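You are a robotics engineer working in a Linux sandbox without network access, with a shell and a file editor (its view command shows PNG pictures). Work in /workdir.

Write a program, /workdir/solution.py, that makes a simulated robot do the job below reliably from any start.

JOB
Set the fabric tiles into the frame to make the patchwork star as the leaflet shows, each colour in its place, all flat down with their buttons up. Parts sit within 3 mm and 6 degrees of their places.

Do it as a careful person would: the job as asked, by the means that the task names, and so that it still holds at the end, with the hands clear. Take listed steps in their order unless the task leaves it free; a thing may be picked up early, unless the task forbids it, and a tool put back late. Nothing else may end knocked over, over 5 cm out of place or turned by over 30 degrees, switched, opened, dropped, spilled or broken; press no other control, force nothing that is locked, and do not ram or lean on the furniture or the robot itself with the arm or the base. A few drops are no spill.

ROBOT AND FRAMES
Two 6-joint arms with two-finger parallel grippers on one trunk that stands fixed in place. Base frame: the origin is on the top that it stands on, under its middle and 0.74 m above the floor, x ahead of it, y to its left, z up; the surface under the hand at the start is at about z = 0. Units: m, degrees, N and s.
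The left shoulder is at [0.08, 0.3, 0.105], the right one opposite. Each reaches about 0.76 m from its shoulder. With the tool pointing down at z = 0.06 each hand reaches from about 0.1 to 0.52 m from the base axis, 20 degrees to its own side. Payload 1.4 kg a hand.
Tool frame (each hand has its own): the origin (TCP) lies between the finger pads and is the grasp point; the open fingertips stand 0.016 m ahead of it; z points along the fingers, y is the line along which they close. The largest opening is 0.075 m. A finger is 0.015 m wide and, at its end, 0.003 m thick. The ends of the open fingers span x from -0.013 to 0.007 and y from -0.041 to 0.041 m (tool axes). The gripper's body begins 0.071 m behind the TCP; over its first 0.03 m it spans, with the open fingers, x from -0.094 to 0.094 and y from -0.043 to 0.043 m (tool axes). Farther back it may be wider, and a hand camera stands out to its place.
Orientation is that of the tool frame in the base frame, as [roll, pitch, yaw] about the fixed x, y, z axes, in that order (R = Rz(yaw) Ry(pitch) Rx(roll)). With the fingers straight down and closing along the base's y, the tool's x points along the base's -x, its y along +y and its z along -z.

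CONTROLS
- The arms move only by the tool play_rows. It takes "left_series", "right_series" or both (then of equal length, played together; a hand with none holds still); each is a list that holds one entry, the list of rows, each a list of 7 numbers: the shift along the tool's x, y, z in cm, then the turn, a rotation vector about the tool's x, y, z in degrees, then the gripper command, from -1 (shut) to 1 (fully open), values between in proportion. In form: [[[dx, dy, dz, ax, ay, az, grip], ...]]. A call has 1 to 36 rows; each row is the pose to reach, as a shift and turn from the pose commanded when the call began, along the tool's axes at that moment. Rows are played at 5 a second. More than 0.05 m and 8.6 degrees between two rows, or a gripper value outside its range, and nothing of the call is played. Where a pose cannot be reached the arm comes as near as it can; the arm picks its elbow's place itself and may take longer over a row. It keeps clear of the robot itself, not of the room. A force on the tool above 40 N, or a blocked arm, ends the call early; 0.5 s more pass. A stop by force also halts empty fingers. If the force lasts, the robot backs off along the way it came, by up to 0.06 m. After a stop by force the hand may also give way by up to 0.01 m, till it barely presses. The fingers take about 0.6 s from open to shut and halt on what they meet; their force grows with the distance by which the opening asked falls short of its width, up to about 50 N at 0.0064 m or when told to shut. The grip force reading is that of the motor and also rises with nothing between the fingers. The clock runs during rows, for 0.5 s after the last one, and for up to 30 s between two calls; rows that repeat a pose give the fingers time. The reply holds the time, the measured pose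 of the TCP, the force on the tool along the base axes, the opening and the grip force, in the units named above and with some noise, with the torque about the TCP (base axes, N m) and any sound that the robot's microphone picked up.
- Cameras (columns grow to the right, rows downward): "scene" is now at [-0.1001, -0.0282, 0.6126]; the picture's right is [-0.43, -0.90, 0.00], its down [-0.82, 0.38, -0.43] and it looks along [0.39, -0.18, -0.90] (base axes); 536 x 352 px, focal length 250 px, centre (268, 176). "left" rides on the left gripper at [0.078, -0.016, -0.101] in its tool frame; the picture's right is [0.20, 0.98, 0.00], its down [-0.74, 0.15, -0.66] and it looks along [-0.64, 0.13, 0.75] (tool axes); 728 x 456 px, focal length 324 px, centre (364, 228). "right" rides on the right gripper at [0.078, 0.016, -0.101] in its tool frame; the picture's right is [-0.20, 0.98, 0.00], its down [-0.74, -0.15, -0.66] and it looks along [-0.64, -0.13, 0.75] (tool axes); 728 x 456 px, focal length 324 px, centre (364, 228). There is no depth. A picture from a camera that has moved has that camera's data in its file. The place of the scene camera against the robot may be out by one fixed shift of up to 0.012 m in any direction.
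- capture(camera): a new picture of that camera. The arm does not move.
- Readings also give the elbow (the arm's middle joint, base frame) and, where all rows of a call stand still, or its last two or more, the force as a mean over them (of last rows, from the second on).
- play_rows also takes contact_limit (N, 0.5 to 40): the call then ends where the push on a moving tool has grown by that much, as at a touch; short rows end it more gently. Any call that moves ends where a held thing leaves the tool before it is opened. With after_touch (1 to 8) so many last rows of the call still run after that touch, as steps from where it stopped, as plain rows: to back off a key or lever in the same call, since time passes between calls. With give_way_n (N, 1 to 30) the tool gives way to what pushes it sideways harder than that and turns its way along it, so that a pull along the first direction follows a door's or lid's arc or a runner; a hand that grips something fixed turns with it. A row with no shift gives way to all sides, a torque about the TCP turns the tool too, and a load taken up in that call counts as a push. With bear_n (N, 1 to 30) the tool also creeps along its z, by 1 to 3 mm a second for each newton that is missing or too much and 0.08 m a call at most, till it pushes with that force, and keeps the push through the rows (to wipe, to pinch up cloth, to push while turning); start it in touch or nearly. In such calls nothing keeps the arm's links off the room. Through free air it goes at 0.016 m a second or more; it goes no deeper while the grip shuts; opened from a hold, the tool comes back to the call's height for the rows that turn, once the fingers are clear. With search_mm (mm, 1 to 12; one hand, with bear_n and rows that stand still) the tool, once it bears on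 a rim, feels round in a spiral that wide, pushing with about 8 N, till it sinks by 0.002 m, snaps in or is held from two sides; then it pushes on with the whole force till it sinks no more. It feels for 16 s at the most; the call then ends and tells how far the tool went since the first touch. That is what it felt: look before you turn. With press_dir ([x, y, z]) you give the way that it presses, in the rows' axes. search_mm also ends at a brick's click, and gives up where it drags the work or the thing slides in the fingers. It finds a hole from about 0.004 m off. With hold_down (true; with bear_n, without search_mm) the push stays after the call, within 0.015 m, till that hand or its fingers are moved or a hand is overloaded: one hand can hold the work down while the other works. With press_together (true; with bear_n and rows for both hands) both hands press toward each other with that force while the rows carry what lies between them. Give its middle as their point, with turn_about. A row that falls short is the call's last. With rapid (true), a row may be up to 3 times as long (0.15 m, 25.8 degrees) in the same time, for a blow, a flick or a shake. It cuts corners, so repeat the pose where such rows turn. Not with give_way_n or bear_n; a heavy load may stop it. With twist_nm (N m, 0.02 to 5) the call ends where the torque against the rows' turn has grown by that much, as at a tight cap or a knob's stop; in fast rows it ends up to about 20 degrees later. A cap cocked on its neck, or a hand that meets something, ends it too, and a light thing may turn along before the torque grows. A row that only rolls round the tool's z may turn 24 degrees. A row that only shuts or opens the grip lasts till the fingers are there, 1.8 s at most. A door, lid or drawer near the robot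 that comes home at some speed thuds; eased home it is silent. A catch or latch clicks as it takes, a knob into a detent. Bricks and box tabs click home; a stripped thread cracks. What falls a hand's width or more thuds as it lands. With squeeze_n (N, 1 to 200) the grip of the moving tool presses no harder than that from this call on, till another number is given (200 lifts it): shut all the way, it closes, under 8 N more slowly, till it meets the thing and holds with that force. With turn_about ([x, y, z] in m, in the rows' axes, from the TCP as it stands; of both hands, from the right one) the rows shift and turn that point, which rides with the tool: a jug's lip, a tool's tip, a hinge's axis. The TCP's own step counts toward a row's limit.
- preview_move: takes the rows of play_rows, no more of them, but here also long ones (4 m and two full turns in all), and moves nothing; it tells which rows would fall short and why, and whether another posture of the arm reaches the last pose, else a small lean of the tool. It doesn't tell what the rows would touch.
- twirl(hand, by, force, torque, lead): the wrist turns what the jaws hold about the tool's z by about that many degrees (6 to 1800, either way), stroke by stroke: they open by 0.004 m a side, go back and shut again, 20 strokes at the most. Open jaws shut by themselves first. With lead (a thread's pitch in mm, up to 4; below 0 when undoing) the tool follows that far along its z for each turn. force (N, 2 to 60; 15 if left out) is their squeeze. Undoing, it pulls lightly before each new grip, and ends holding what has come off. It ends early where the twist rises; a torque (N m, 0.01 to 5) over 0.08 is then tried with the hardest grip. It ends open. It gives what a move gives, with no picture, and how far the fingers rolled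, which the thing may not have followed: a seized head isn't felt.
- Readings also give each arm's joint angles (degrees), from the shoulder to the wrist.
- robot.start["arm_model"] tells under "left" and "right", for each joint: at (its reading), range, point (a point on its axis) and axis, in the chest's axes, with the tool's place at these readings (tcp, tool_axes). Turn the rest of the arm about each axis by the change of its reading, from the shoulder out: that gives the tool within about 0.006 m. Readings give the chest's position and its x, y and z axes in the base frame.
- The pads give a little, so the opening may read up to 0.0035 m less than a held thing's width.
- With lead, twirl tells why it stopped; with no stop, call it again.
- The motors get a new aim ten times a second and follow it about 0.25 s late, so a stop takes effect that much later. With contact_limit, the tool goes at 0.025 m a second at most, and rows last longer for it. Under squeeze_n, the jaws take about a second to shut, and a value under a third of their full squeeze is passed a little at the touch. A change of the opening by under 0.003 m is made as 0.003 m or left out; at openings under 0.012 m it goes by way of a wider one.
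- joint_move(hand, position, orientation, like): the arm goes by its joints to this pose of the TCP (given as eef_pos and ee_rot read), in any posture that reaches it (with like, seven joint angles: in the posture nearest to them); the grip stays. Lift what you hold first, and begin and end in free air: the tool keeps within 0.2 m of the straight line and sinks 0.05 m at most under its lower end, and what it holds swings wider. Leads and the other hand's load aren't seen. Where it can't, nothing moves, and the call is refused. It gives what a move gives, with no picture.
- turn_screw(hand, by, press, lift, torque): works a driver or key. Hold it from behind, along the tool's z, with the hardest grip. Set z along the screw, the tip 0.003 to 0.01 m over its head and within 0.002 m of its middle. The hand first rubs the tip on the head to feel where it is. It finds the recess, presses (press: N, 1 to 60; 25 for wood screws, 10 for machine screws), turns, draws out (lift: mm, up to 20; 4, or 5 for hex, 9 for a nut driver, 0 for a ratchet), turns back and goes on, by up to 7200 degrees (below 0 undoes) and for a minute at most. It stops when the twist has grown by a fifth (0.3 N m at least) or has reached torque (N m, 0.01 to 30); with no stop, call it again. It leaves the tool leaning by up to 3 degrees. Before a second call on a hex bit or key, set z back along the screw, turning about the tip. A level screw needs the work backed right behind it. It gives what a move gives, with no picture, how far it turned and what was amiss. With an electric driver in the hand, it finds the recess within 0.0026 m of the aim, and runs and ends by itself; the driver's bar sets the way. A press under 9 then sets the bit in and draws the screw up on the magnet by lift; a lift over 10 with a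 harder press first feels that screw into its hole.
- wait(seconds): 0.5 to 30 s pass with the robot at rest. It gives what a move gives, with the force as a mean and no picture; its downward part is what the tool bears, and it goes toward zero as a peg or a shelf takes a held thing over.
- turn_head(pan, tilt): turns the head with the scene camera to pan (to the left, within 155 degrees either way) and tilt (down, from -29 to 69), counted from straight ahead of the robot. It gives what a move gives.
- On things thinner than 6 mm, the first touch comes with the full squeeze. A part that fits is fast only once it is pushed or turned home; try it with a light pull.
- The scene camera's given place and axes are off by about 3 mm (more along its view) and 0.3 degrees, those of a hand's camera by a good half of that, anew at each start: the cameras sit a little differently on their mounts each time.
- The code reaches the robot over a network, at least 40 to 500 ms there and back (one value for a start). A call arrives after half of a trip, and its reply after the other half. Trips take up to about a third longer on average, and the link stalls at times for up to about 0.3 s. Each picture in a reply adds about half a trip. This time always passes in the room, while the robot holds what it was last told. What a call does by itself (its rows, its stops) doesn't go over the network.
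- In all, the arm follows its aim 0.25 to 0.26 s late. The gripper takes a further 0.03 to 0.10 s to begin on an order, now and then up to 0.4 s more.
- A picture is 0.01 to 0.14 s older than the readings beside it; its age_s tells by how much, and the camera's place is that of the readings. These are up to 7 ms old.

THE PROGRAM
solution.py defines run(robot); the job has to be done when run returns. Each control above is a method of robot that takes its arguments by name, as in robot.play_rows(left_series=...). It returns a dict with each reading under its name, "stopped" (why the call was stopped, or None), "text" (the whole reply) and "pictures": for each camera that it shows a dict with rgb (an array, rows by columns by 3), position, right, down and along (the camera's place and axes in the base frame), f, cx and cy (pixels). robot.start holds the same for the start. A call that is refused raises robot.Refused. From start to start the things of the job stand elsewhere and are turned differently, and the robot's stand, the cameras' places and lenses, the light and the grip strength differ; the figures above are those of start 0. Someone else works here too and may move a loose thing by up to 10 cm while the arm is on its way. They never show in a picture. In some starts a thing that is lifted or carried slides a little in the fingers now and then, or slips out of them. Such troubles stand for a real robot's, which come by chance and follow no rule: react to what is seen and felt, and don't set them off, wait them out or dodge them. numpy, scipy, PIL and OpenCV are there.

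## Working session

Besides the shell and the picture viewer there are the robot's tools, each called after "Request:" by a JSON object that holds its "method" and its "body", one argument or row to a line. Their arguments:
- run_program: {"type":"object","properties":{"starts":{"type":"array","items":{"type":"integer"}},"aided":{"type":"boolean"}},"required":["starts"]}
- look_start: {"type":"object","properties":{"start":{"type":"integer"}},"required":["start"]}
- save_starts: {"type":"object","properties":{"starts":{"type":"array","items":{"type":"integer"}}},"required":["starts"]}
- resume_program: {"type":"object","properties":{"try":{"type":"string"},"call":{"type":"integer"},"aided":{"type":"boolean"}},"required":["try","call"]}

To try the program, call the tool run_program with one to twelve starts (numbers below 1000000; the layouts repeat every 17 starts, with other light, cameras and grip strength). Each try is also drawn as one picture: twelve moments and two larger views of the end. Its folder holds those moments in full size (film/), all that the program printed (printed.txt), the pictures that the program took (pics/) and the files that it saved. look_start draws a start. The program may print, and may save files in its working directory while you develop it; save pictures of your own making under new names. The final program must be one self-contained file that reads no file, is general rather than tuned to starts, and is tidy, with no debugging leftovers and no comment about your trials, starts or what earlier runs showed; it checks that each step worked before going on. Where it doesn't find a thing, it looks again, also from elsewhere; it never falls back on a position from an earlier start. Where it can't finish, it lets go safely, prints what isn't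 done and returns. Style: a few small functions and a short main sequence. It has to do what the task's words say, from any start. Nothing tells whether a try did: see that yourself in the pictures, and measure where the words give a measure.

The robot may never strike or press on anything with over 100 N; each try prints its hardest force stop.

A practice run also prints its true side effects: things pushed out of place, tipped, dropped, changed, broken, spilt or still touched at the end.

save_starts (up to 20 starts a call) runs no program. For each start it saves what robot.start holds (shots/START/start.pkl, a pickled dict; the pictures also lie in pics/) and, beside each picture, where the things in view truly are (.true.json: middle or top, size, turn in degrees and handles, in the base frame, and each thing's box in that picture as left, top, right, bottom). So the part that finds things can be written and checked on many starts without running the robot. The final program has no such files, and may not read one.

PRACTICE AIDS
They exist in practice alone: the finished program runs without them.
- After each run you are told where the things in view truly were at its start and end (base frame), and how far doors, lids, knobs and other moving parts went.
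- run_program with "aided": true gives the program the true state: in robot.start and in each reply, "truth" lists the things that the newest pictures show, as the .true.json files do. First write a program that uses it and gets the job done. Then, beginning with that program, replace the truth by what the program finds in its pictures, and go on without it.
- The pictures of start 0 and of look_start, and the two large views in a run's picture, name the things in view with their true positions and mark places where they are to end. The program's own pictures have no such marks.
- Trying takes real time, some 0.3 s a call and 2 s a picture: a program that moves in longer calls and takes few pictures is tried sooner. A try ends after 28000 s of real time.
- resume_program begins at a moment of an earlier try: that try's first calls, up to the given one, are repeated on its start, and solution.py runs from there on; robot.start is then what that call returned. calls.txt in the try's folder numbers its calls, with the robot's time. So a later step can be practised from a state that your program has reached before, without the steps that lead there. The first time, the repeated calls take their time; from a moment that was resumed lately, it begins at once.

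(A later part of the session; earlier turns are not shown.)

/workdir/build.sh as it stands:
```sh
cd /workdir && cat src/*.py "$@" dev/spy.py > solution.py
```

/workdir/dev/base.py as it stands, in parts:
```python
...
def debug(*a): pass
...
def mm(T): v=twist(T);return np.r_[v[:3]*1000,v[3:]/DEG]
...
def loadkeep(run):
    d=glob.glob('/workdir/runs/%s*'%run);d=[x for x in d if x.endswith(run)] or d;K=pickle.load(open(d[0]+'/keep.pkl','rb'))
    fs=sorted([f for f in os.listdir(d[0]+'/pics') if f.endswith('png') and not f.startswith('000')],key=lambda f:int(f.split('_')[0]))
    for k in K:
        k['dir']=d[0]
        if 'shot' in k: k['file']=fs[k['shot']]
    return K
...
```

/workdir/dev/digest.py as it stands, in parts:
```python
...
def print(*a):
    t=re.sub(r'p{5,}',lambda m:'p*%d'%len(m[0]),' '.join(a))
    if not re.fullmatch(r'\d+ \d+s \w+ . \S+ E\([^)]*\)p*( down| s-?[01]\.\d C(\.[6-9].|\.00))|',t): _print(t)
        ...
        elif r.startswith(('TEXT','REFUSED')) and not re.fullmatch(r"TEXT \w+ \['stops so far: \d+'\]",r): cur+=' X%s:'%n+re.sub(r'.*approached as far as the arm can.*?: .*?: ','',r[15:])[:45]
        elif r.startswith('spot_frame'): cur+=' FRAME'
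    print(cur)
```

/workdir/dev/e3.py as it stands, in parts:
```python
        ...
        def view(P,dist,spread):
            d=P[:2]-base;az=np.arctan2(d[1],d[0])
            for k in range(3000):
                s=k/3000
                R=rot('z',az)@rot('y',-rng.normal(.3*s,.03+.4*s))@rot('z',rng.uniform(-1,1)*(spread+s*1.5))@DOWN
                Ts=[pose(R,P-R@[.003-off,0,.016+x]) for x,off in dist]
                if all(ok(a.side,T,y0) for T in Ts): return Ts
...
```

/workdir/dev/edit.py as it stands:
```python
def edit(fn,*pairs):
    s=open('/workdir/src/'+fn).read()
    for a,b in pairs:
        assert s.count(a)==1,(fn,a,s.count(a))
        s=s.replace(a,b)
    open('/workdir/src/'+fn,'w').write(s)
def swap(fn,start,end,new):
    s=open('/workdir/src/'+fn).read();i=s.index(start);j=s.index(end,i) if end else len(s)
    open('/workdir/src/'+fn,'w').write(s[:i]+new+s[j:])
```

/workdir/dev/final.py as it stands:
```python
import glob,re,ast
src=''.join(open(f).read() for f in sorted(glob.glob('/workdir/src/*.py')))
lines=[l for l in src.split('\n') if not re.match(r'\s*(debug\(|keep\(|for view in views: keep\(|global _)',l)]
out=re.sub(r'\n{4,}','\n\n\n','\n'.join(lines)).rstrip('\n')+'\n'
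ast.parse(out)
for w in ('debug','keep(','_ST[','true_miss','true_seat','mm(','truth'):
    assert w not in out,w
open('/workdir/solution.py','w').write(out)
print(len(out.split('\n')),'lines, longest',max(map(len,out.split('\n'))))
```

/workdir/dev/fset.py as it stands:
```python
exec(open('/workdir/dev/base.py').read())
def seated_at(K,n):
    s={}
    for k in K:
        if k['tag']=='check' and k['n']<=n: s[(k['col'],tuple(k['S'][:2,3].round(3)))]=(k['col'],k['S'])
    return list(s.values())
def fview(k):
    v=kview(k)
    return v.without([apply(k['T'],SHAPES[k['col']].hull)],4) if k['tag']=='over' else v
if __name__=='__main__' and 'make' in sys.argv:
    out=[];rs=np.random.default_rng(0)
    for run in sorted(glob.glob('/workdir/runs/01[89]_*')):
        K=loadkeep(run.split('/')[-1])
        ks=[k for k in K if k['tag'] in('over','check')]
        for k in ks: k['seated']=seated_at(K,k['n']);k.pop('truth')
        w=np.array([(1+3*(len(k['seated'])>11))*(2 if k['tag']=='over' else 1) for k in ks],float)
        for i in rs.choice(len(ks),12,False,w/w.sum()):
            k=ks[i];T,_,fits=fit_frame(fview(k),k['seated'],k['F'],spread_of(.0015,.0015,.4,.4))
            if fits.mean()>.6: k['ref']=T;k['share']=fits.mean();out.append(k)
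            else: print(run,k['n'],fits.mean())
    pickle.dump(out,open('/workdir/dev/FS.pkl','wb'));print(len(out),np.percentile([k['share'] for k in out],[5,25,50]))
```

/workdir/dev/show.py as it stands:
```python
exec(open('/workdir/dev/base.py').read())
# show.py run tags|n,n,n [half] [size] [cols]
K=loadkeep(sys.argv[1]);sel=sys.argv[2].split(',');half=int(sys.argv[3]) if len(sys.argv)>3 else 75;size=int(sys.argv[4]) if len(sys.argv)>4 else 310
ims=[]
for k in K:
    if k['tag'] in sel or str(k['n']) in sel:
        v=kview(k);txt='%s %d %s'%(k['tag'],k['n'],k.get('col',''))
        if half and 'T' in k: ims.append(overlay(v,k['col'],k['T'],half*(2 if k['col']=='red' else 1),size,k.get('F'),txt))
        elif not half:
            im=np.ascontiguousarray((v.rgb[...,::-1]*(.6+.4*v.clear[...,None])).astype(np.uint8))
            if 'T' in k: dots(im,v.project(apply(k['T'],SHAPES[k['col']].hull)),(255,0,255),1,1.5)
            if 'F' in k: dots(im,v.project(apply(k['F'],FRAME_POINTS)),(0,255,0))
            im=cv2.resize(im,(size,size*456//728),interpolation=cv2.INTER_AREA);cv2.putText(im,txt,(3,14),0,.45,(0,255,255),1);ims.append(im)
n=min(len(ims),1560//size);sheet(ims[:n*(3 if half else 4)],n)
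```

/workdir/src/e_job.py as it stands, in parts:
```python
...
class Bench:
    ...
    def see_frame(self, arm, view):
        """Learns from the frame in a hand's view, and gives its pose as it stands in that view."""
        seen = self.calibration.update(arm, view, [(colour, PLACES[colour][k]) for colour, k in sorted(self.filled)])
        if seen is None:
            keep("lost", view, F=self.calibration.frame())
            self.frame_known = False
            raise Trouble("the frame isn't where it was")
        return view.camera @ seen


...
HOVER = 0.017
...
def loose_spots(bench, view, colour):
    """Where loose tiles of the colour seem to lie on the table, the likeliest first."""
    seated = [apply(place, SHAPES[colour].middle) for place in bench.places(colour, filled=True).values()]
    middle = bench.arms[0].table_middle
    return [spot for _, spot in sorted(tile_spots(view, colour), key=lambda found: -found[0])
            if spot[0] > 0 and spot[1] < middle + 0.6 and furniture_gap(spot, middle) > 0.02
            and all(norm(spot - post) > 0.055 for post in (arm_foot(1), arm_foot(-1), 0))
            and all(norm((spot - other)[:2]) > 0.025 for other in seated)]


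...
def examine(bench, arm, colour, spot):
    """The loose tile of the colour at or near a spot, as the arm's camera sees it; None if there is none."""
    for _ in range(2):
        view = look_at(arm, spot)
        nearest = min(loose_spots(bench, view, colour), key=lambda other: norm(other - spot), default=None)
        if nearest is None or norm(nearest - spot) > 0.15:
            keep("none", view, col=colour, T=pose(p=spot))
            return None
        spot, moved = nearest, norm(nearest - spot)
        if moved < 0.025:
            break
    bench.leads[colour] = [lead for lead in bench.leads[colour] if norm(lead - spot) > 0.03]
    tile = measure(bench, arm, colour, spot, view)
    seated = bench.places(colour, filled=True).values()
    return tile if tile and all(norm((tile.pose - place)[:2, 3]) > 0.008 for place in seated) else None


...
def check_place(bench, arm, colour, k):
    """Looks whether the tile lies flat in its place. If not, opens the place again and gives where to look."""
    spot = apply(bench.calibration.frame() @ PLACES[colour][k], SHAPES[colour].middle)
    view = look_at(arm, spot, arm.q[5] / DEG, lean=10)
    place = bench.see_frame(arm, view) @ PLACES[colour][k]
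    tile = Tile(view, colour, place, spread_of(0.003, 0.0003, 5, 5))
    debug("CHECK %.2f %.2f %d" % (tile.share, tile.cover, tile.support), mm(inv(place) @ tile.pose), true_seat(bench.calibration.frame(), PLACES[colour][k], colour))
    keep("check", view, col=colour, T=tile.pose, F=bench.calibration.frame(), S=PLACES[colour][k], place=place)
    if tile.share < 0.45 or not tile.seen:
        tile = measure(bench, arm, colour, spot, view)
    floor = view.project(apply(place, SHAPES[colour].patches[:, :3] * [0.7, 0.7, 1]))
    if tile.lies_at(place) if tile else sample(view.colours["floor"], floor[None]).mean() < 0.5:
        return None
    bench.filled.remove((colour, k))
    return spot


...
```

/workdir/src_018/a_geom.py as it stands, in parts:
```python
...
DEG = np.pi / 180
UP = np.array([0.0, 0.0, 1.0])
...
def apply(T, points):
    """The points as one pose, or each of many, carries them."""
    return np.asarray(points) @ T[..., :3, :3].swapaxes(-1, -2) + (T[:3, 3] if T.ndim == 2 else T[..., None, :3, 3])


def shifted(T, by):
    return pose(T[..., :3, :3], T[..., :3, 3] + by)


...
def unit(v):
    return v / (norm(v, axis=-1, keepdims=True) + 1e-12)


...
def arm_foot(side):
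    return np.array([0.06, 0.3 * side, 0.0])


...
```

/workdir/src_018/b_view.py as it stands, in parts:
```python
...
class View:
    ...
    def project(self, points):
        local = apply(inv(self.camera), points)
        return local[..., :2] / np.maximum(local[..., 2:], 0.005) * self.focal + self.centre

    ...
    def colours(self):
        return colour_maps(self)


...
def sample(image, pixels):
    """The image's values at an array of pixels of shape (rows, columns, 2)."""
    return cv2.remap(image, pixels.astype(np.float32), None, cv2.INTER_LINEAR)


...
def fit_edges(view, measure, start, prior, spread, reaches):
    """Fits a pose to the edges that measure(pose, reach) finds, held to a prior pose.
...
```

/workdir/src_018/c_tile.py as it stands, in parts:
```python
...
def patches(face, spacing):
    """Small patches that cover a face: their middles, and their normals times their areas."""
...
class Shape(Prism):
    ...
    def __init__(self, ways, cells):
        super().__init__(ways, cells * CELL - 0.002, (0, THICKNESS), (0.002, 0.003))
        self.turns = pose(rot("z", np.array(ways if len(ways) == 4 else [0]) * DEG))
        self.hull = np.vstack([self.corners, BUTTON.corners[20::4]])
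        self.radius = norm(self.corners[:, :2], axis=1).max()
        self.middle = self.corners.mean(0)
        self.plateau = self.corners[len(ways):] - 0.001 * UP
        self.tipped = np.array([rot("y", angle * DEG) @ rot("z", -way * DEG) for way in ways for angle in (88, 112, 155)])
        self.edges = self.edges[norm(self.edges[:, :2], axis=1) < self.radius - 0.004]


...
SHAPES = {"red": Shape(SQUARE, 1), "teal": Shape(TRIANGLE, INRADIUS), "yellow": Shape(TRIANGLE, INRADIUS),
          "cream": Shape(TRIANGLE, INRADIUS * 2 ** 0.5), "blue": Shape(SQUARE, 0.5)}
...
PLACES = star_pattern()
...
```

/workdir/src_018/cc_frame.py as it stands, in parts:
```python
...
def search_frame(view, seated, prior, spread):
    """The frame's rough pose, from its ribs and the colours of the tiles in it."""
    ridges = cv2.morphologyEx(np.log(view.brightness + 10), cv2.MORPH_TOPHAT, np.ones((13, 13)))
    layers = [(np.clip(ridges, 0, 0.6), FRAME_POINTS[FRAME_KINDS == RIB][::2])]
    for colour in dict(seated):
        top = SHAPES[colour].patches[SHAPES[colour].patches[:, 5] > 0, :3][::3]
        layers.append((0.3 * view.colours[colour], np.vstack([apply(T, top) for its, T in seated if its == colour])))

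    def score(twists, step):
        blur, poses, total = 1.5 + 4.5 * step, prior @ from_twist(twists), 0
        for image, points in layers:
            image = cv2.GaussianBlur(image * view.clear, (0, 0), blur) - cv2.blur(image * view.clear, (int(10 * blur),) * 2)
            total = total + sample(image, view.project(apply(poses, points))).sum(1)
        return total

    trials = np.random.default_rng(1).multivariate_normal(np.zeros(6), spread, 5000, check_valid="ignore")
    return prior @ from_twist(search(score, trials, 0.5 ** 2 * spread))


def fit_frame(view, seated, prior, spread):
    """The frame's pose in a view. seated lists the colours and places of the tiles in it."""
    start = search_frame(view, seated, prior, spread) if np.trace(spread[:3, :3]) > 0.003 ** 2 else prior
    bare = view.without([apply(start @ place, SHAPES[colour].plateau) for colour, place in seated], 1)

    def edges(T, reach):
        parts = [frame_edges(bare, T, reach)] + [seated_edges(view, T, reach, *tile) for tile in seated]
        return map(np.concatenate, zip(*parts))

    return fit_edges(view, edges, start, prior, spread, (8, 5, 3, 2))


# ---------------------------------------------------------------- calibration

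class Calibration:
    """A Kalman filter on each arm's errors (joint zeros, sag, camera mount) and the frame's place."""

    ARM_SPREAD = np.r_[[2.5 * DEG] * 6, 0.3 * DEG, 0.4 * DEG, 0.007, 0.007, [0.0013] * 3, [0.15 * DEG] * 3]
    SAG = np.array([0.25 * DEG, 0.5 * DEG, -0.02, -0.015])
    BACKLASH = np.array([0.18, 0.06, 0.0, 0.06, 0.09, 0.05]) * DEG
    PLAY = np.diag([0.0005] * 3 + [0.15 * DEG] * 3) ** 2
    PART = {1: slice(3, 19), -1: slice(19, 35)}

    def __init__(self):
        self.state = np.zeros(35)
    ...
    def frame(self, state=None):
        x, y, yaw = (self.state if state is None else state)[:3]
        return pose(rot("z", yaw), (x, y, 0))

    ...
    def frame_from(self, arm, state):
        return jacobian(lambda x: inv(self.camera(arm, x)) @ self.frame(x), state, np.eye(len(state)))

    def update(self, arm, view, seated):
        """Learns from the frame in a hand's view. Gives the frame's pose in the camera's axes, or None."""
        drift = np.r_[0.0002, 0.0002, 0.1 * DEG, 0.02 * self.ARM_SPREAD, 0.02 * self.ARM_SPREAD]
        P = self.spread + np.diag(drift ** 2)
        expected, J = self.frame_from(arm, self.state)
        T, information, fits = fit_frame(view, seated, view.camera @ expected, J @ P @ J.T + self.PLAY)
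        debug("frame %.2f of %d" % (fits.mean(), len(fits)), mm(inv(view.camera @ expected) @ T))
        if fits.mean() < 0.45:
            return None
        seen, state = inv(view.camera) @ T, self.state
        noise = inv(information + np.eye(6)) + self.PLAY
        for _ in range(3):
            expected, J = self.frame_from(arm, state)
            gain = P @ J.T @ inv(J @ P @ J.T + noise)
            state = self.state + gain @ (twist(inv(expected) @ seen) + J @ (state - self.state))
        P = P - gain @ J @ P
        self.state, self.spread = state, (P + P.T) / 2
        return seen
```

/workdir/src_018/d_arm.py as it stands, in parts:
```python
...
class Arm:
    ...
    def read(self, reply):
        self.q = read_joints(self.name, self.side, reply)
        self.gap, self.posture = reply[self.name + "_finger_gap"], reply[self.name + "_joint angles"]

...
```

```bash
cd /workdir && cat > /tmp/e.py <<'EOF'
exec(open('/workdir/dev/edit.py').read())
edit('c_tile.py',
("        self.plateau = self.corners[len(ways):] - 0.001 * UP\n","        self.plateau = self.corners[len(ways):] - 0.001 * UP\n        self.top = self.patches[self.patches[:, 5] > 0, :3]\n"))
edit('cc_frame.py',
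("""        top = SHAPES[colour].patches[SHAPES[colour].patches[:, 5] > 0, :3][::3]
        layers.append((0.3 * view.colours[colour], np.vstack([apply(T, top) for its, T in seated if its == colour])))
""","""        tops = [apply(place, SHAPES[colour].top[::3]) for its, place in seated if its == colour]
        layers.append((0.3 * view.colours[colour], np.vstack(tops)))
"""),
("""    return fit_edges(view, edges, start, prior, spread, (8, 5, 3, 2))
""",'''    return fit_edges(view, edges, start, prior, spread, (8, 5, 3, 2))


def agreement(view, T, filled):
    """How much of a frame in this pose shows the colours that it should."""
    right, seen = 0, 1
    for colour, places in PLACES.items():
        for k, place in enumerate(places):
            full = (colour, k) in filled
            pixels = view.project(apply(T @ place, SHAPES[colour].top * [0.9, 0.9, full]))[None]
            clear = sample(view.clear, pixels)
            right += (clear * sample(view.colours[colour if full else "floor"], pixels)).sum()
            seen += clear.sum()
    return right / seen
'''))
swap('cc_frame.py','    def update(self','        seen, state = inv','''    def match(self, arm, view, filled, doubt):
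        """Fits the frame to a view, allowing that the arm's errors have changed by this share of their spread."""
        drift = np.r_[0.0002, 0.0002, 0.1 * DEG, 0.02 * self.ARM_SPREAD, 0.02 * self.ARM_SPREAD]
        drift[self.PART[arm.side]] += doubt * self.ARM_SPREAD
        P, seated = self.spread + np.diag(drift ** 2), [(colour, PLACES[colour][k]) for colour, k in sorted(filled)]
        expected, J = self.frame_from(arm, self.state)
        T, information, fits = fit_frame(view, seated, view.camera @ expected, J @ P @ J.T + self.PLAY)
        debug("frame %.2f of %d, %.2f" % (fits.mean(), len(fits), agreement(view, T, filled)), mm(inv(view.camera @ expected) @ T), "WIDE" * (doubt > 0))
        return (fits.mean() - 0.15 * doubt) * agreement(view, T, filled), T, information, P

    def update(self, arm, view, filled):
        """Learns from the frame in a hand's view. Gives the frame's pose in the camera's axes, or None."""
        matches = [self.match(arm, view, filled, 0)]
        if matches[0][0] < 0.36:
            matches.append(self.match(arm, view, filled, 0.25))
        quality, T, information, P = max(matches, key=lambda match: match[0])
        if quality < 0.22:
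            return None
''')
edit('e_job.py',
("self.calibration.update(arm, view, [(colour, PLACES[colour][k]) for colour, k in sorted(self.filled)])","self.calibration.update(arm, view, self.filled)"),
("""            and all(norm(spot - post) > 0.055 for post in (arm_foot(1), arm_foot(-1), 0))
""","""            and norm(spot) > 0.055 and (abs(abs(spot) - arm_foot(1)) > [0.04, 0.105, 1]).any()
"""),
("""    for _ in range(2):
        above = shifted(bench.calibration.frame() @ seat, (HOVER + 0.007) * UP) @ inv(held)
""","""    for off_the_rim in (0.0005, 0.002):
        seat = shifted(seat, -off_the_rim * unit(seat[:3, 3] * [1, 1, 0]))
        above = shifted(bench.calibration.frame() @ seat, (HOVER + 0.007) * UP) @ inv(held)
"""),
("SHAPES[colour].patches[:, :3] * [0.7, 0.7, 1]","SHAPES[colour].top * [0.7, 0.7, 0.5]"))
EOF
python3 /tmp/e.py && python3 dev/final.py && sh build.sh && sed -i "s/        elif r.startswith('spot_frame')/        elif r.endswith('WIDE'): cur+=' W'+r.split()[1][1:]\n        elif r.startswith('SLIPPED'): cur+=' SLIP'\n        elif r.startswith('reached'): cur+=' air'\n&/" dev/digest.py && cat > /tmp/t.py <<'EOF'
exec(open('/workdir/dev/fset.py').read())
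o=[]
for run in sorted(glob.glob('/workdir/runs/01[789]_*')):
    K=loadkeep(run.split('/')[-1])
    ks=[k for k in K if k['tag']=='frame' and k['n']<45 or k['tag']=='over' and k['col']=='red']
    a=[agreement(fview(k),k['F'],set()) for k in ks];print(run[-11:],np.array([min(a),np.median(a)]),end=' ')
EOF
OMP_NUM_THREADS=1 python3 /tmp/t.py
```

```text
1401 lines, longest 127
/017_start1 [0.52 0.67] 017_start12 [0.43 0.64] 017_start14 [0.53 0.7 ] 017_start16 [0.5  0.68] /017_start4 [0.55 0.69] /017_start8 [0.3  0.68] /018_start1 [0.52 0.68] 018_start12 [0.44 0.68] 018_start16 [0.53 0.73] /018_start8 [0.3 0.6] 019_start17 [0.42 0.69] 019_start19 [0.24 0.61] 019_start20 [0.53 0.65] 019_start22 [0.49 0.68] 019_start23 [0.31 0.69] 019_start24 [0.43 0.7 ] 
```

```bash
cd /workdir && cat > /tmp/e.py <<'EOF'
exec(open('/workdir/dev/edit.py').read())
edit('cc_frame.py',
("        return (fits.mean() - 0.15 * doubt) * agreement(view, T, filled), T, information, P","        return fits.mean() - 0.15 * doubt, T, information, P"),
("        if matches[0][0] < 0.36:","        if matches[0][0] < 0.58:"),
("""        quality, T, information, P = max(matches, key=lambda match: match[0])
        if quality < 0.22:""","""        share, T, information, P = max(matches, key=lambda match: match[0])
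        if share < 0.58 and share * agreement(view, T, filled) < 0.22:"""))
EOF
python3 /tmp/e.py && python3 dev/final.py && sh build.sh
```

```text
1401 lines, longest 127
```

Request:
{"method": "run_program", "body": {
  "starts": [26,27,28,30,32,21,31],
  "aided": true
}}

```text
start 26: the program ran to its end; ended at 887 s after 576 calls; force stops 1, the hardest at 40 N; side effects: none; picture: runs/020_start26/film.png
truly, at the start (base frame, m): patchwork frame middle [0.261, -0.201, 0.009], turned -100.0 degrees; large square tile middle [0.445, 0.01, 0.02], turned -84.0 degrees; large triangle tile middle [0.524, 0.111, 0.019], turned 44.0 degrees; small triangle tile middle [0.305, 0.03, 0.02], turned 72.0 degrees; small triangle tile middle [0.285, 0.101, 0.02], turned -93.0 degrees; small square tile middle [0.51, 0.235, 0.019], turned -125.0 degrees; large triangle tile middle [0.397, 0.129, 0.02], turned -126.0 degrees; small triangle tile middle [0.232, -0.032, 0.02], turned 24.0 degrees; small triangle tile middle [0.19, 0.172, 0.016], turned 167.0 degrees; small square tile middle [0.129, 0.069, 0.012], turned 130.0 degrees; large triangle tile middle [0.424, -0.379, 0.02], turned 138.0 degrees; small triangle tile middle [0.304, -0.392, 0.02], turned -85.0 degrees; small triangle tile middle [0.256, -0.599, 0.02], turned 105.0 degrees; small square tile middle [0.386, -0.59, 0.02], turned -153.0 degrees; large triangle tile middle [0.333, -0.478, 0.02], turned -171.0 degrees; small square tile middle [0.116, -0.462, 0.012], turned 94.0 degrees
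truly, at the end (base frame, m): patchwork frame middle [0.261, -0.201, 0.009], turned -100.0 degrees; large square tile middle [0.261, -0.2, 0.022], turned -10.0 degrees; large triangle tile middle [0.174, -0.187, 0.022], turned 125.0 degrees; small triangle tile middle [0.247, -0.131, 0.022], turned -9.0 degrees; small triangle tile middle [0.322, -0.238, 0.022], turned -9.0 degrees; small square tile middle [0.205, -0.12, 0.022], turned 170.0 degrees; large triangle tile middle [0.278, -0.114, 0.022], turned 35.0 degrees; small triangle tile middle [0.33, -0.186, 0.022], turned -100.0 degrees; small triangle tile middle [0.298, -0.141, 0.022], turned 82.0 degrees; small square tile middle [0.341, -0.145, 0.022], turned 81.0 degrees; large triangle tile middle [0.347, -0.216, 0.022], turned -55.0 degrees; small triangle tile middle [0.191, -0.216, 0.022], turned 80.0 degrees; small triangle tile middle [0.2, -0.164, 0.022], turned 170.0 degrees; small square tile middle [0.316, -0.28, 0.022], turned -100.0 degrees; large triangle tile middle [0.245, -0.288, 0.022], turned -144.0 degrees; small triangle tile middle [0.274, -0.27, 0.022], turned 171.0 degrees
The star is complete.

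start 27: the program ran to its end; ended at 1610 s after 977 calls; force stops 1, the hardest at 40 N; side effects: none; picture: runs/020_start27/film.png
truly, at the start (base frame, m): patchwork frame middle [0.27, 0.104, 0.009], turned 91.0 degrees; large square tile middle [0.455, 0.286, 0.02], turned 166.0 degrees; large triangle tile middle [0.506, 0.45, 0.02], turned 58.0 degrees; small triangle tile middle [0.185, 0.452, 0.016], turned -177.0 degrees; small triangle tile middle [0.316, 0.388, 0.02], turned -96.0 degrees; small square tile middle [0.335, 0.278, 0.02], turned 84.0 degrees; large triangle tile middle [0.4, 0.445, 0.02], turned 16.0 degrees; small triangle tile middle [0.195, 0.322, 0.018], turned -3.0 degrees; large triangle tile middle [0.475, -0.033, 0.017], turned 7.0 degrees; small triangle tile middle [0.16, -0.048, 0.012], turned -91.0 degrees; small triangle tile middle [0.317, -0.297, 0.02], turned -90.0 degrees; small square tile middle [0.423, -0.176, 0.02], turned -72.0 degrees; large triangle tile middle [0.483, -0.3, 0.02], turned 68.0 degrees; small triangle tile middle [0.176, -0.231, 0.012], turned -14.0 degrees; small triangle tile middle [0.236, -0.293, 0.02], turned 69.0 degrees; small square tile middle [0.109, -0.109, 0.012], turned 72.0 degrees
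truly, at the end (base frame, m): patchwork frame middle [0.27, 0.104, 0.009], turned 91.0 degrees; large square tile middle [0.27, 0.105, 0.022], turned 91.0 degrees; large triangle tile middle [0.267, 0.192, 0.022], turned 47.0 degrees; small triangle tile middle [0.296, 0.039, 0.022], turned -179.0 degrees; small triangle tile middle [0.294, 0.17, 0.022], turned 91.0 degrees; small square tile middle [0.337, 0.175, 0.022], turned 91.0 degrees; large triangle tile middle [0.182, 0.103, 0.022], turned 136.0 degrees; small triangle tile middle [0.243, 0.17, 0.022], turned 2.0 degrees; small triangle tile middle [0.203, 0.13, 0.022], turned -179.0 degrees; small square tile middle [0.199, 0.172, 0.022], turned 1.0 degrees; large triangle tile middle [0.358, 0.107, 0.022], turned -44.0 degrees; small triangle tile middle [0.335, 0.132, 0.022], turned -88.0 degrees; small triangle tile middle [0.337, 0.079, 0.022], turned 1.0 degrees; small square tile middle [0.202, 0.035, 0.022], turned -89.0 degrees; large triangle tile middle [0.271, 0.016, 0.022], turned -134.0 degrees; small triangle tile middle [0.204, 0.076, 0.022], turned 91.0 degrees
The star is complete.

start 28: the program ran to its end; ended at 913 s after 586 calls; force stops 1, the hardest at 40 N; side effects: none; picture: runs/020_start28/film.png
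truly, at the start (base frame, m): patchwork frame middle [0.289, -0.203, 0.009], turned -95.0 degrees; large square tile middle [0.445, 0.01, 0.02], turned -84.0 degrees; large triangle tile middle [0.509, 0.127, 0.022], turned 107.0 degrees; small triangle tile middle [0.305, 0.174, 0.02], turned 18.0 degrees; small triangle tile middle [0.112, 0.036, 0.012], turned -85.0 degrees; small square tile middle [0.354, 0.056, 0.02], turned 60.0 degrees; large triangle tile middle [0.4, 0.198, 0.02], turned -36.0 degrees; small triangle tile middle [0.161, -0.027, 0.012], turned -136.0 degrees; small triangle tile middle [0.25, 0.019, 0.02], turned 29.0 degrees; small square tile middle [0.24, 0.085, 0.02], turned -85.0 degrees; large triangle tile middle [0.458, -0.21, 0.012], turned 160.0 degrees; small triangle tile middle [0.216, -0.592, 0.02], turned -161.0 degrees; small square tile middle [0.428, -0.459, 0.02], turned 65.0 degrees; large triangle tile middle [0.523, -0.484, 0.019], turned 90.0 degrees; small triangle tile middle [0.186, -0.481, 0.016], turned -176.0 degrees; small triangle tile middle [0.126, -0.582, 0.012], turned -141.0 degrees
truly, at the end (base frame, m): patchwork frame middle [0.288, -0.203, 0.009], turned -95.0 degrees; large square tile middle [0.288, -0.202, 0.022], turned -5.0 degrees; large triangle tile middle [0.296, -0.115, 0.022], turned 40.0 degrees; small triangle tile middle [0.268, -0.134, 0.022], turned -6.0 degrees; small triangle tile middle [0.226, -0.171, 0.022], turned 175.0 degrees; small square tile middle [0.363, -0.141, 0.022], turned 85.0 degrees; large triangle tile middle [0.375, -0.211, 0.022], turned -50.0 degrees; small triangle tile middle [0.308, -0.271, 0.022], turned 175.0 degrees; small triangle tile middle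 [0.351, -0.234, 0.022], turned -5.0 degrees; small square tile middle [0.35, -0.277, 0.022], turned -95.0 degrees; large triangle tile middle [0.28, -0.29, 0.022], turned -140.0 degrees; small triangle tile middle [0.356, -0.183, 0.022], turned -95.0 degrees; small triangle tile middle [0.256, -0.267, 0.022], turned -95.0 degrees; small square tile middle [0.226, -0.128, 0.022], turned 175.0 degrees; large triangle tile middle [0.201, -0.195, 0.022], turned 130.0 degrees; small triangle tile middle [0.22, -0.222, 0.022], turned 85.0 degrees
The star is complete.

start 30: the program ran to its end; ended at 44 s after 28 calls; force stops 0; side effects: none; picture: runs/020_start30/film.png
truly, at the start (base frame, m): patchwork frame middle [0.355, -0.018, 0.009], turned -6.0 degrees; large square tile middle [0.419, 0.183, 0.02], turned -162.0 degrees; large triangle tile middle [0.386, 0.409, 0.02], turned -173.0 degrees; small triangle tile middle [0.243, 0.267, 0.02], turned 74.0 degrees; small square tile middle [0.437, 0.329, 0.02], turned 171.0 degrees; large triangle tile middle [0.52, 0.277, 0.019], turned 175.0 degrees; small triangle tile middle [0.178, 0.23, 0.012], turned -57.0 degrees; small triangle tile middle [0.128, 0.146, 0.012], turned -141.0 degrees; small square tile middle [0.193, 0.333, 0.018], turned 0.0 degrees; large triangle tile middle [0.419, -0.218, 0.02], turned 159.0 degrees; small triangle tile middle [0.232, -0.201, 0.02], turned -41.0 degrees; small triangle tile middle [0.283, -0.383, 0.02], turned 106.0 degrees; small square tile middle [0.335, -0.29, 0.02], turned -91.0 degrees; large triangle tile middle [0.451, -0.345, 0.02], turned -47.0 degrees; small triangle tile middle [0.178, -0.313, 0.016], turned 40.0 degrees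; small triangle tile middle [0.175, -0.124, 0.012], turned -71.0 degrees
truly, at the end (base frame, m): patchwork frame middle [0.355, -0.018, 0.009], turned -6.0 degrees; large square tile middle [0.419, 0.183, 0.02], turned -162.0 degrees; large triangle tile middle [0.386, 0.409, 0.02], turned -173.0 degrees; small triangle tile middle [0.241, 0.41, 0.02], turned -65.0 degrees; small triangle tile middle [0.243, 0.267, 0.02], turned 74.0 degrees; small square tile middle [0.437, 0.329, 0.02], turned 171.0 degrees; large triangle tile middle [0.52, 0.277, 0.019], turned 175.0 degrees; small triangle tile middle [0.178, 0.23, 0.012], turned -57.0 degrees; small triangle tile middle [0.128, 0.146, 0.012], turned -141.0 degrees; small square tile middle [0.193, 0.333, 0.018], turned 0.0 degrees; large triangle tile middle [0.419, -0.218, 0.02], turned 159.0 degrees; small triangle tile middle [0.232, -0.201, 0.02], turned -41.0 degrees; small triangle tile middle [0.283, -0.383, 0.02], turned 106.0 degrees; small square tile middle [0.335, -0.29, 0.02], turned -91.0 degrees; large triangle tile middle [0.451, -0.345, 0.02], turned -47.0 degrees; small triangle tile middle [0.178, -0.313, 0.016], turned 40.0 degrees
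Tiles not in place: 1 red, 4 teal, 4 yellow, 4 cream, 4 blue.

start 32: the program ran to its end; ended at 44 s after 28 calls; force stops 0; side effects: none; picture: runs/020_start32/film.png
truly, at the start (base frame, m): patchwork frame middle [0.322, -0.213, 0.009], turned -89.0 degrees; large square tile middle [0.445, 0.01, 0.02], turned -84.0 degrees; large triangle tile middle [0.531, 0.139, 0.018], turned -135.0 degrees; small triangle tile middle [0.309, 0.167, 0.02], turned -25.0 degrees; small triangle tile middle [0.129, 0.096, 0.012], turned 13.0 degrees; small square tile middle [0.323, -0.055, 0.02], turned -101.0 degrees; large triangle tile middle [0.385, 0.199, 0.02], turned -8.0 degrees; small triangle tile middle [0.147, -0.022, 0.012], turned 127.0 degrees; small triangle tile middle [0.035, 0.09, 0.012], turned -157.0 degrees; small square tile middle [0.236, 0.126, 0.02], turned 40.0 degrees; large triangle tile middle [0.452, -0.389, 0.02], turned 75.0 degrees; small triangle tile middle [0.112, -0.52, 0.012], turned -77.0 degrees; small triangle tile middle [0.317, -0.597, 0.02], turned -90.0 degrees; small square tile middle [0.331, -0.518, 0.02], turned -142.0 degrees; large triangle tile middle [0.432, -0.543, 0.02], turned -127.0 degrees; small triangle tile middle [0.187, -0.484, 0.016], turned -164.0 degrees
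truly, at the end (base frame, m): patchwork frame middle [0.322, -0.213, 0.009], turned -89.0 degrees; large square tile middle [0.445, 0.01, 0.02], turned -84.0 degrees; large triangle tile middle [0.531, 0.139, 0.018], turned -135.0 degrees; small triangle tile middle [0.309, 0.167, 0.02], turned -25.0 degrees; small triangle tile middle [0.129, 0.096, 0.012], turned 13.0 degrees; small square tile middle [0.323, -0.055, 0.02], turned -101.0 degrees; large triangle tile middle [0.385, 0.199, 0.02], turned -8.0 degrees; small triangle tile middle [0.147, -0.022, 0.012], turned 127.0 degrees; small triangle tile middle [0.035, 0.09, 0.012], turned -157.0 degrees; small square tile middle [0.236, 0.126, 0.02], turned 40.0 degrees; large triangle tile middle [0.452, -0.389, 0.02], turned 75.0 degrees; small triangle tile middle [0.112, -0.52, 0.012], turned -77.0 degrees; small triangle tile middle [0.317, -0.597, 0.02], turned -90.0 degrees; small square tile middle [0.331, -0.518, 0.02], turned -142.0 degrees; large triangle tile middle [0.432, -0.543, 0.02], turned -127.0 degrees; small triangle tile middle [0.187, -0.484, 0.016], turned -164.0 degrees
Tiles not in place: 1 red, 4 teal, 4 yellow, 4 cream, 4 blue.

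start 21: the program ran to its end; ended at 905 s after 576 calls; force stops 0; side effects: none; picture: runs/020_start21/film.png
truly, at the start (base frame, m): patchwork frame middle [0.319, 0.005, 0.009], turned -85.0 degrees; large square tile middle [0.415, 0.198, 0.02], turned 162.0 degrees; large triangle tile middle [0.499, 0.414, 0.02], turned -139.0 degrees; small triangle tile middle [0.317, 0.394, 0.02], turned -83.0 degrees; small triangle tile middle [0.266, 0.317, 0.02], turned 54.0 degrees; small square tile middle [0.325, 0.185, 0.02], turned -88.0 degrees; large triangle tile middle [0.409, 0.363, 0.02], turned 91.0 degrees; small triangle tile middle [0.224, 0.168, 0.02], turned -107.0 degrees; small square tile middle [0.191, 0.252, 0.017], turned 71.0 degrees; large triangle tile middle [0.481, -0.207, 0.02], turned -170.0 degrees; small triangle tile middle [0.156, -0.312, 0.012], turned -121.0 degrees; small square tile middle [0.383, -0.246, 0.02], turned -117.0 degrees; large triangle tile middle [0.358, -0.397, 0.02], turned 20.0 degrees; small triangle tile middle [0.296, -0.321, 0.02], turned -164.0 degrees; small triangle tile middle [0.143, -0.206, 0.012], turned 162.0 degrees; parts board middle [0.36, 0.285, 0.004], turned -90.0 degrees
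truly, at the end (base frame, m): patchwork frame middle [0.319, 0.005, 0.009], turned -85.0 degrees; large square tile middle [0.32, 0.006, 0.022], turned 95.0 degrees; large triangle tile middle [0.326, -0.083, 0.022], turned -130.0 degrees; small triangle tile middle [0.288, 0.068, 0.022], turned 5.0 degrees; small triangle tile middle [0.339, 0.073, 0.022], turned 95.0 degrees; small square tile middle [0.244, 0.069, 0.022], turned -85.0 degrees; large triangle tile middle [0.312, 0.093, 0.022], turned 50.0 degrees; small triangle tile middle [0.383, 0.036, 0.022], turned -85.0 degrees; small triangle tile middle [0.387, -0.016, 0.022], turned 5.0 degrees; small square tile middle [0.382, 0.08, 0.022], turned 5.0 degrees; large triangle tile middle [0.232, -0.003, 0.022], turned 140.0 degrees; small triangle tile middle [0.255, -0.027, 0.022], turned 94.0 degrees; small triangle tile middle [0.298, -0.063, 0.022], turned -87.0 degrees; small square tile middle [0.255, -0.07, 0.022], turned -85.0 degrees; large triangle tile middle [0.406, 0.012, 0.022], turned -40.0 degrees; small triangle tile middle [0.349, -0.058, 0.022], turned -175.0 degrees
The star is complete.

start 31: the program ran to its end; ended at 906 s after 578 calls; force stops 0; side effects: none; picture: runs/020_start31/film.png
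truly, at the start (base frame, m): patchwork frame middle [0.329, -0.2, 0.009], turned -90.0 degrees; large square tile middle [0.445, 0.01, 0.02], turned -84.0 degrees; large triangle tile middle [0.511, 0.182, 0.02], turned -136.0 degrees; small triangle tile middle [0.201, 0.207, 0.023], turned -38.0 degrees; small triangle tile middle [0.117, 0.073, 0.012], turned -103.0 degrees; small square tile middle [0.354, 0.032, 0.02], turned 15.0 degrees; large triangle tile middle [0.397, 0.113, 0.02], turned -119.0 degrees; small triangle tile middle [0.241, 0.006, 0.02], turned -95.0 degrees; small triangle tile middle [0.104, -0.028, 0.012], turned -124.0 degrees; small square tile middle [0.297, 0.138, 0.02], turned 91.0 degrees; large triangle tile middle [0.49, -0.425, 0.02], turned -44.0 degrees; small triangle tile middle [0.092, -0.458, 0.012], turned 101.0 degrees; small square tile middle [0.32, -0.511, 0.02], turned 82.0 degrees; large triangle tile middle [0.41, -0.596, 0.02], turned -106.0 degrees; small triangle tile middle [0.241, -0.387, 0.02], turned -92.0 degrees; small square tile middle [0.295, -0.345, 0.019], turned -97.0 degrees
truly, at the end (base frame, m): patchwork frame middle [0.329, -0.2, 0.009], turned -90.0 degrees; large square tile middle [0.329, -0.2, 0.022], turned -90.0 degrees; large triangle tile middle [0.33, -0.288, 0.022], turned -134.0 degrees; small triangle tile middle [0.302, -0.135, 0.022], turned 0.0 degrees; small triangle tile middle [0.355, -0.134, 0.022], turned 91.0 degrees; small square tile middle [0.398, -0.268, 0.022], turned 0.0 degrees; large triangle tile middle [0.328, -0.113, 0.022], turned 45.0 degrees; small triangle tile middle [0.354, -0.266, 0.022], turned -180.0 degrees; small triangle tile middle [0.263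, -0.175, 0.022], turned -180.0 degrees; small square tile middle [0.26, -0.132, 0.022], turned 91.0 degrees; large triangle tile middle [0.416, -0.2, 0.022], turned -44.0 degrees; small triangle tile middle [0.262, -0.227, 0.022], turned 90.0 degrees; small triangle tile middle [0.303, -0.268, 0.022], turned -89.0 degrees; small square tile middle [0.261, -0.269, 0.022], turned 91.0 degrees; large triangle tile middle [0.242, -0.201, 0.022], turned 136.0 degrees; small triangle tile middle [0.394, -0.174, 0.022], turned -90.0 degrees
The star is complete.
```

```bash
cd /workdir && python3 dev/digest.py '020_*' | cut -c1-170 | head -90
```

```text
## /workdir/runs/020_start21
 FRAME
118 177s teal r 0.15,-0.29 E(29 1.00 1)p*5 s-0.4 C.92
380 604s cream l 0.51,0.42 E(51 .94 1) s-2.1 C.76
406 649s cream r 0.51,-0.41
411 659s cream l 0.5,0.31
416 669s cream l 0.38,0.05
419 672s cream l 0.29,0.06
529 840s blue r 0.28,-0.43 E(43 .86 4) s1.0 C.77 C.79 C.76 C.76 C.72 C.86
## /workdir/runs/020_start26
 FRAME
153 224s teal r 0.29,-0.39 E(40 .97 3) X164:['stopped in row 1 (right hand): the force on T164:stopped in row 1 (right hand): the force o
304 464s yellow r 0.2,-0.37 E(20 .82 3) s-0.1 C.57
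436 681s cream r 0.23,-0.04
542 839s blue r 0.11,-0.46 E(42 .96 2) s-0.2 C.86 C.69 C.84
## /workdir/runs/020_start27
 FRAME
66 99s teal l 0.2,0.31 E(10 .63 17|25 .84 24) X85:the arm would meet the robot's body; short by T85:a pose was out of reach
89 140s teal l 0.2,0.31 E(7 .56 16|25 .84 24) X103:the arm would meet the robot's body; short by T103:a pose was out of reach
107 172s teal l 0.2,0.31 E(5 .51 9|27 .82 25)p X119:the arm would meet the robot's body; short by T119:a pose was out of reach
123 200s teal l 0.2,0.31 E(9 .61 12|25 .80 24)p X135:the arm would meet the robot's body; short by T135:a pose was out of reach
139 228s teal l 0.2,0.31 E(10 .61 14|25 .82 24)ppp X153:the arm would meet the robot's body; short by T153:a pose was out of reach
157 254s teal l 0.2,0.31 E(9 .59 14|26 .82 24)p X172:the arm would meet the robot's body; short by T172:a pose was out of reach
176 285s teal l 0.2,0.31 E(9 .59 13|23 .84 25)p X188:the arm would meet the robot's body; short by T188:a pose was out of reach
215 350s teal l 0.14,-0.04 E(28 1.00 0) s-3.5 C.80
256 414s teal l 0.19,0.46 E(23 .83 12|24 .84 13) s-0.9 X283:['stopped in row 1 (left hand): the force on  T283:stopped in row 1 (left hand): the force on down
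321 520s teal l 0.19,0.33 E(5 .51 17|24 .83 24) X332:the arm would meet the robot's body; short by T332:a pose was out of reach
336 555s teal l 0.19,0.33 E(8 .63 9|24 .81 24) X347:the arm would meet the robot's body; short by T347:a pose was out of reach
351 582s teal l 0.19,0.33 E(6 .57 13|22 .80 24) X362:the arm would meet the robot's body; short by T362:a pose was out of reach
366 610s teal l 0.19,0.33 E(10 .61 13|26 .81 24) X377:the arm would meet the robot's body; short by T377:a pose was out of reach
381 638s teal l 0.19,0.33 E(9 .55 15|29 .83 25) X392:the arm would meet the robot's body; short by T392:a pose was out of reach
396 666s teal l 0.19,0.33 E(6 .57 7|25 .83 25) X407:the arm would meet the robot's body; short by T407:a pose was out of reach
411 696s teal l 0.19,0.33 E(5 .55 10|27 .82 24) X422:the arm would meet the robot's body; short by T422:a pose was out of reach
429 728s teal l 0.2,0.32 E(5 .51 14|27 .85 24) X440:the arm would meet the robot's body; short by T440:a pose was out of reach
444 757s teal l 0.2,0.32 E(5 .60 12|29 .90 23) X455:the arm would meet the robot's body; short by T455:a pose was out of reach
459 783s teal l 0.2,0.32 E(11 .57 10|29 .83 25) X470:the arm would meet the robot's body; short by T470:a pose was out of reach
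474 810s teal l 0.2,0.32 E(6 .55 11|28 .89 24)pp T494:the fingers hold only the button's rim
498 845s teal l 0.2,0.32 E(7 .55 10|30 .86 27)p X510:the arm would meet the robot's body; short by T510:a pose was out of reach
514 874s teal l 0.2,0.32 E(9 .61 15|27 .87 26)p X526:the arm would meet the robot's body; short by T526:a pose was out of reach X528:the arm would meet the robot's body; 
749 1242s cream r 0.45,-0.04 E(27 .80 12|27 .80 12) s0.5 C.58
780 1291s cream l 0.11,0.02
785 1302s cream r 0.52,-0.08
816 1353s cream l 0.07,0.11
819 1360s cream l 0.19,0.32 E(0 .23 5|0 .31 26|1 .45 109)
828 1378s cream l 0.15,-0.03
831 1390s cream l 0.52,0.27
936 1556s blue l 0.22,0.38 E(43 .95 0) s0.0 C.85 C.98 C.69 C.76 C.82 C.96
## /workdir/runs/020_start28
 FRAME
68 104s teal l 0.28,0.17 E(31 .89 1) X77:['stopped in row 1 (left hand): the force on  T77:stopped in row 1 (left hand): the force on
494 774s blue r 0.34,0.05 E(38 .81 1) W.57 s0.4 C.95
515 806s blue r 0.22,0.08 E(46 .93 2) s0.7 W.60 C.76
557 870s blue r 0.3,-0.41 E(35 .78 1) s0.5 C.73 C.80
## /workdir/runs/020_start30
 FRAME W.15 FRAME W.20 FRAME W.18
## /workdir/runs/020_start31
 FRAME
411 653s cream r 0.44,-0.57 E(44 .89 4) X425:['stopped in row 10 (right hand): the held th T425:stopped in row 10 (right hand): the held t
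541 859s blue r 0.33,-0.49 E(45 .91 1) s-0.2 C.88 C.82 C.84 C.82
## /workdir/runs/020_start32
 FRAME W.24 FRAME W.23 FRAME W.24
```

```bash
cd /workdir && cp -r src src_020; head -8 runs/020_start30/debug.txt runs/020_start32/debug.txt | cut -c1-170; python3 dev/show.py 020_start30 lost 0 600; cp v/a.png v/b.png; python3 dev/show.py 020_start32 lost 0 600; python3 -c "
import cv2,numpy as np
a=cv2.imread('v/b.png')[:375,:600];b=cv2.imread('v/a.png')[:375,:600];cv2.imwrite('v/a.png',np.hstack([a,b]))"
```

```text
==> runs/020_start30/debug.txt <==
[6 10] spot_frame (np.float64(0.618), np.float64(0.09999999999999998), np.float64(0.017453292519943295)) 0.6721213
[10 15] frame 0.13 of 356, 0.21 [-11.66 -55.18 -40.07  -1.56   3.93   1.04] 
[10 15] frame 0.15 of 355, 0.20 [-47.97 -40.52  -5.37  -2.34   3.27  -0.08] WIDE
[14 21] spot_frame (np.float64(0.618), np.float64(0.09699999999999998), np.float64(0.017453292519943295)) 0.6738063
[18 27] frame 0.16 of 355, 0.34 [  4.15   5.76 -73.22   2.38   6.18   4.6 ] 
[18 27] frame 0.20 of 350, 0.22 [-40.57 -56.48 -12.66  -1.92   5.72   0.66] WIDE
[22 33] spot_frame (np.float64(0.618), np.float64(0.09699999999999998), np.float64(0.017453292519943295)) 0.6713418
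[26 39] frame 0.13 of 437, 0.15 [ -26.8    16.08 -103.35    3.68   10.07    1.92] 

==> runs/020_start32/debug.txt <==
[6 10] spot_frame (np.float64(0.618), np.float64(-0.08300000000000007), np.float64(0.017453292519943295)) 0.58398527
[10 16] frame 0.25 of 362, 0.21 [-14.42  27.45 -29.19  -1.54   0.1    0.73] 
[10 16] frame 0.24 of 365, 0.21 [-11.25  29.22 -32.83  -0.7    0.72   1.36] WIDE
[14 22] spot_frame (np.float64(0.618), np.float64(-0.08600000000000008), np.float64(0.017453292519943295)) 0.5938079
[18 27] frame 0.19 of 357, 0.30 [  0.58 -18.57 -62.37  -4.34   7.59  -1.9 ] 
[18 27] frame 0.23 of 359, 0.26 [-18.5   39.19 -39.91   1.88   5.13   4.31] WIDE
[22 33] spot_frame (np.float64(0.618), np.float64(-0.08600000000000008), np.float64(0.017453292519943295)) 0.5861685
[26 39] frame 0.20 of 346, 0.21 [-15.29  -2.27 -25.93  -1.8    1.32  -1.27] 
```

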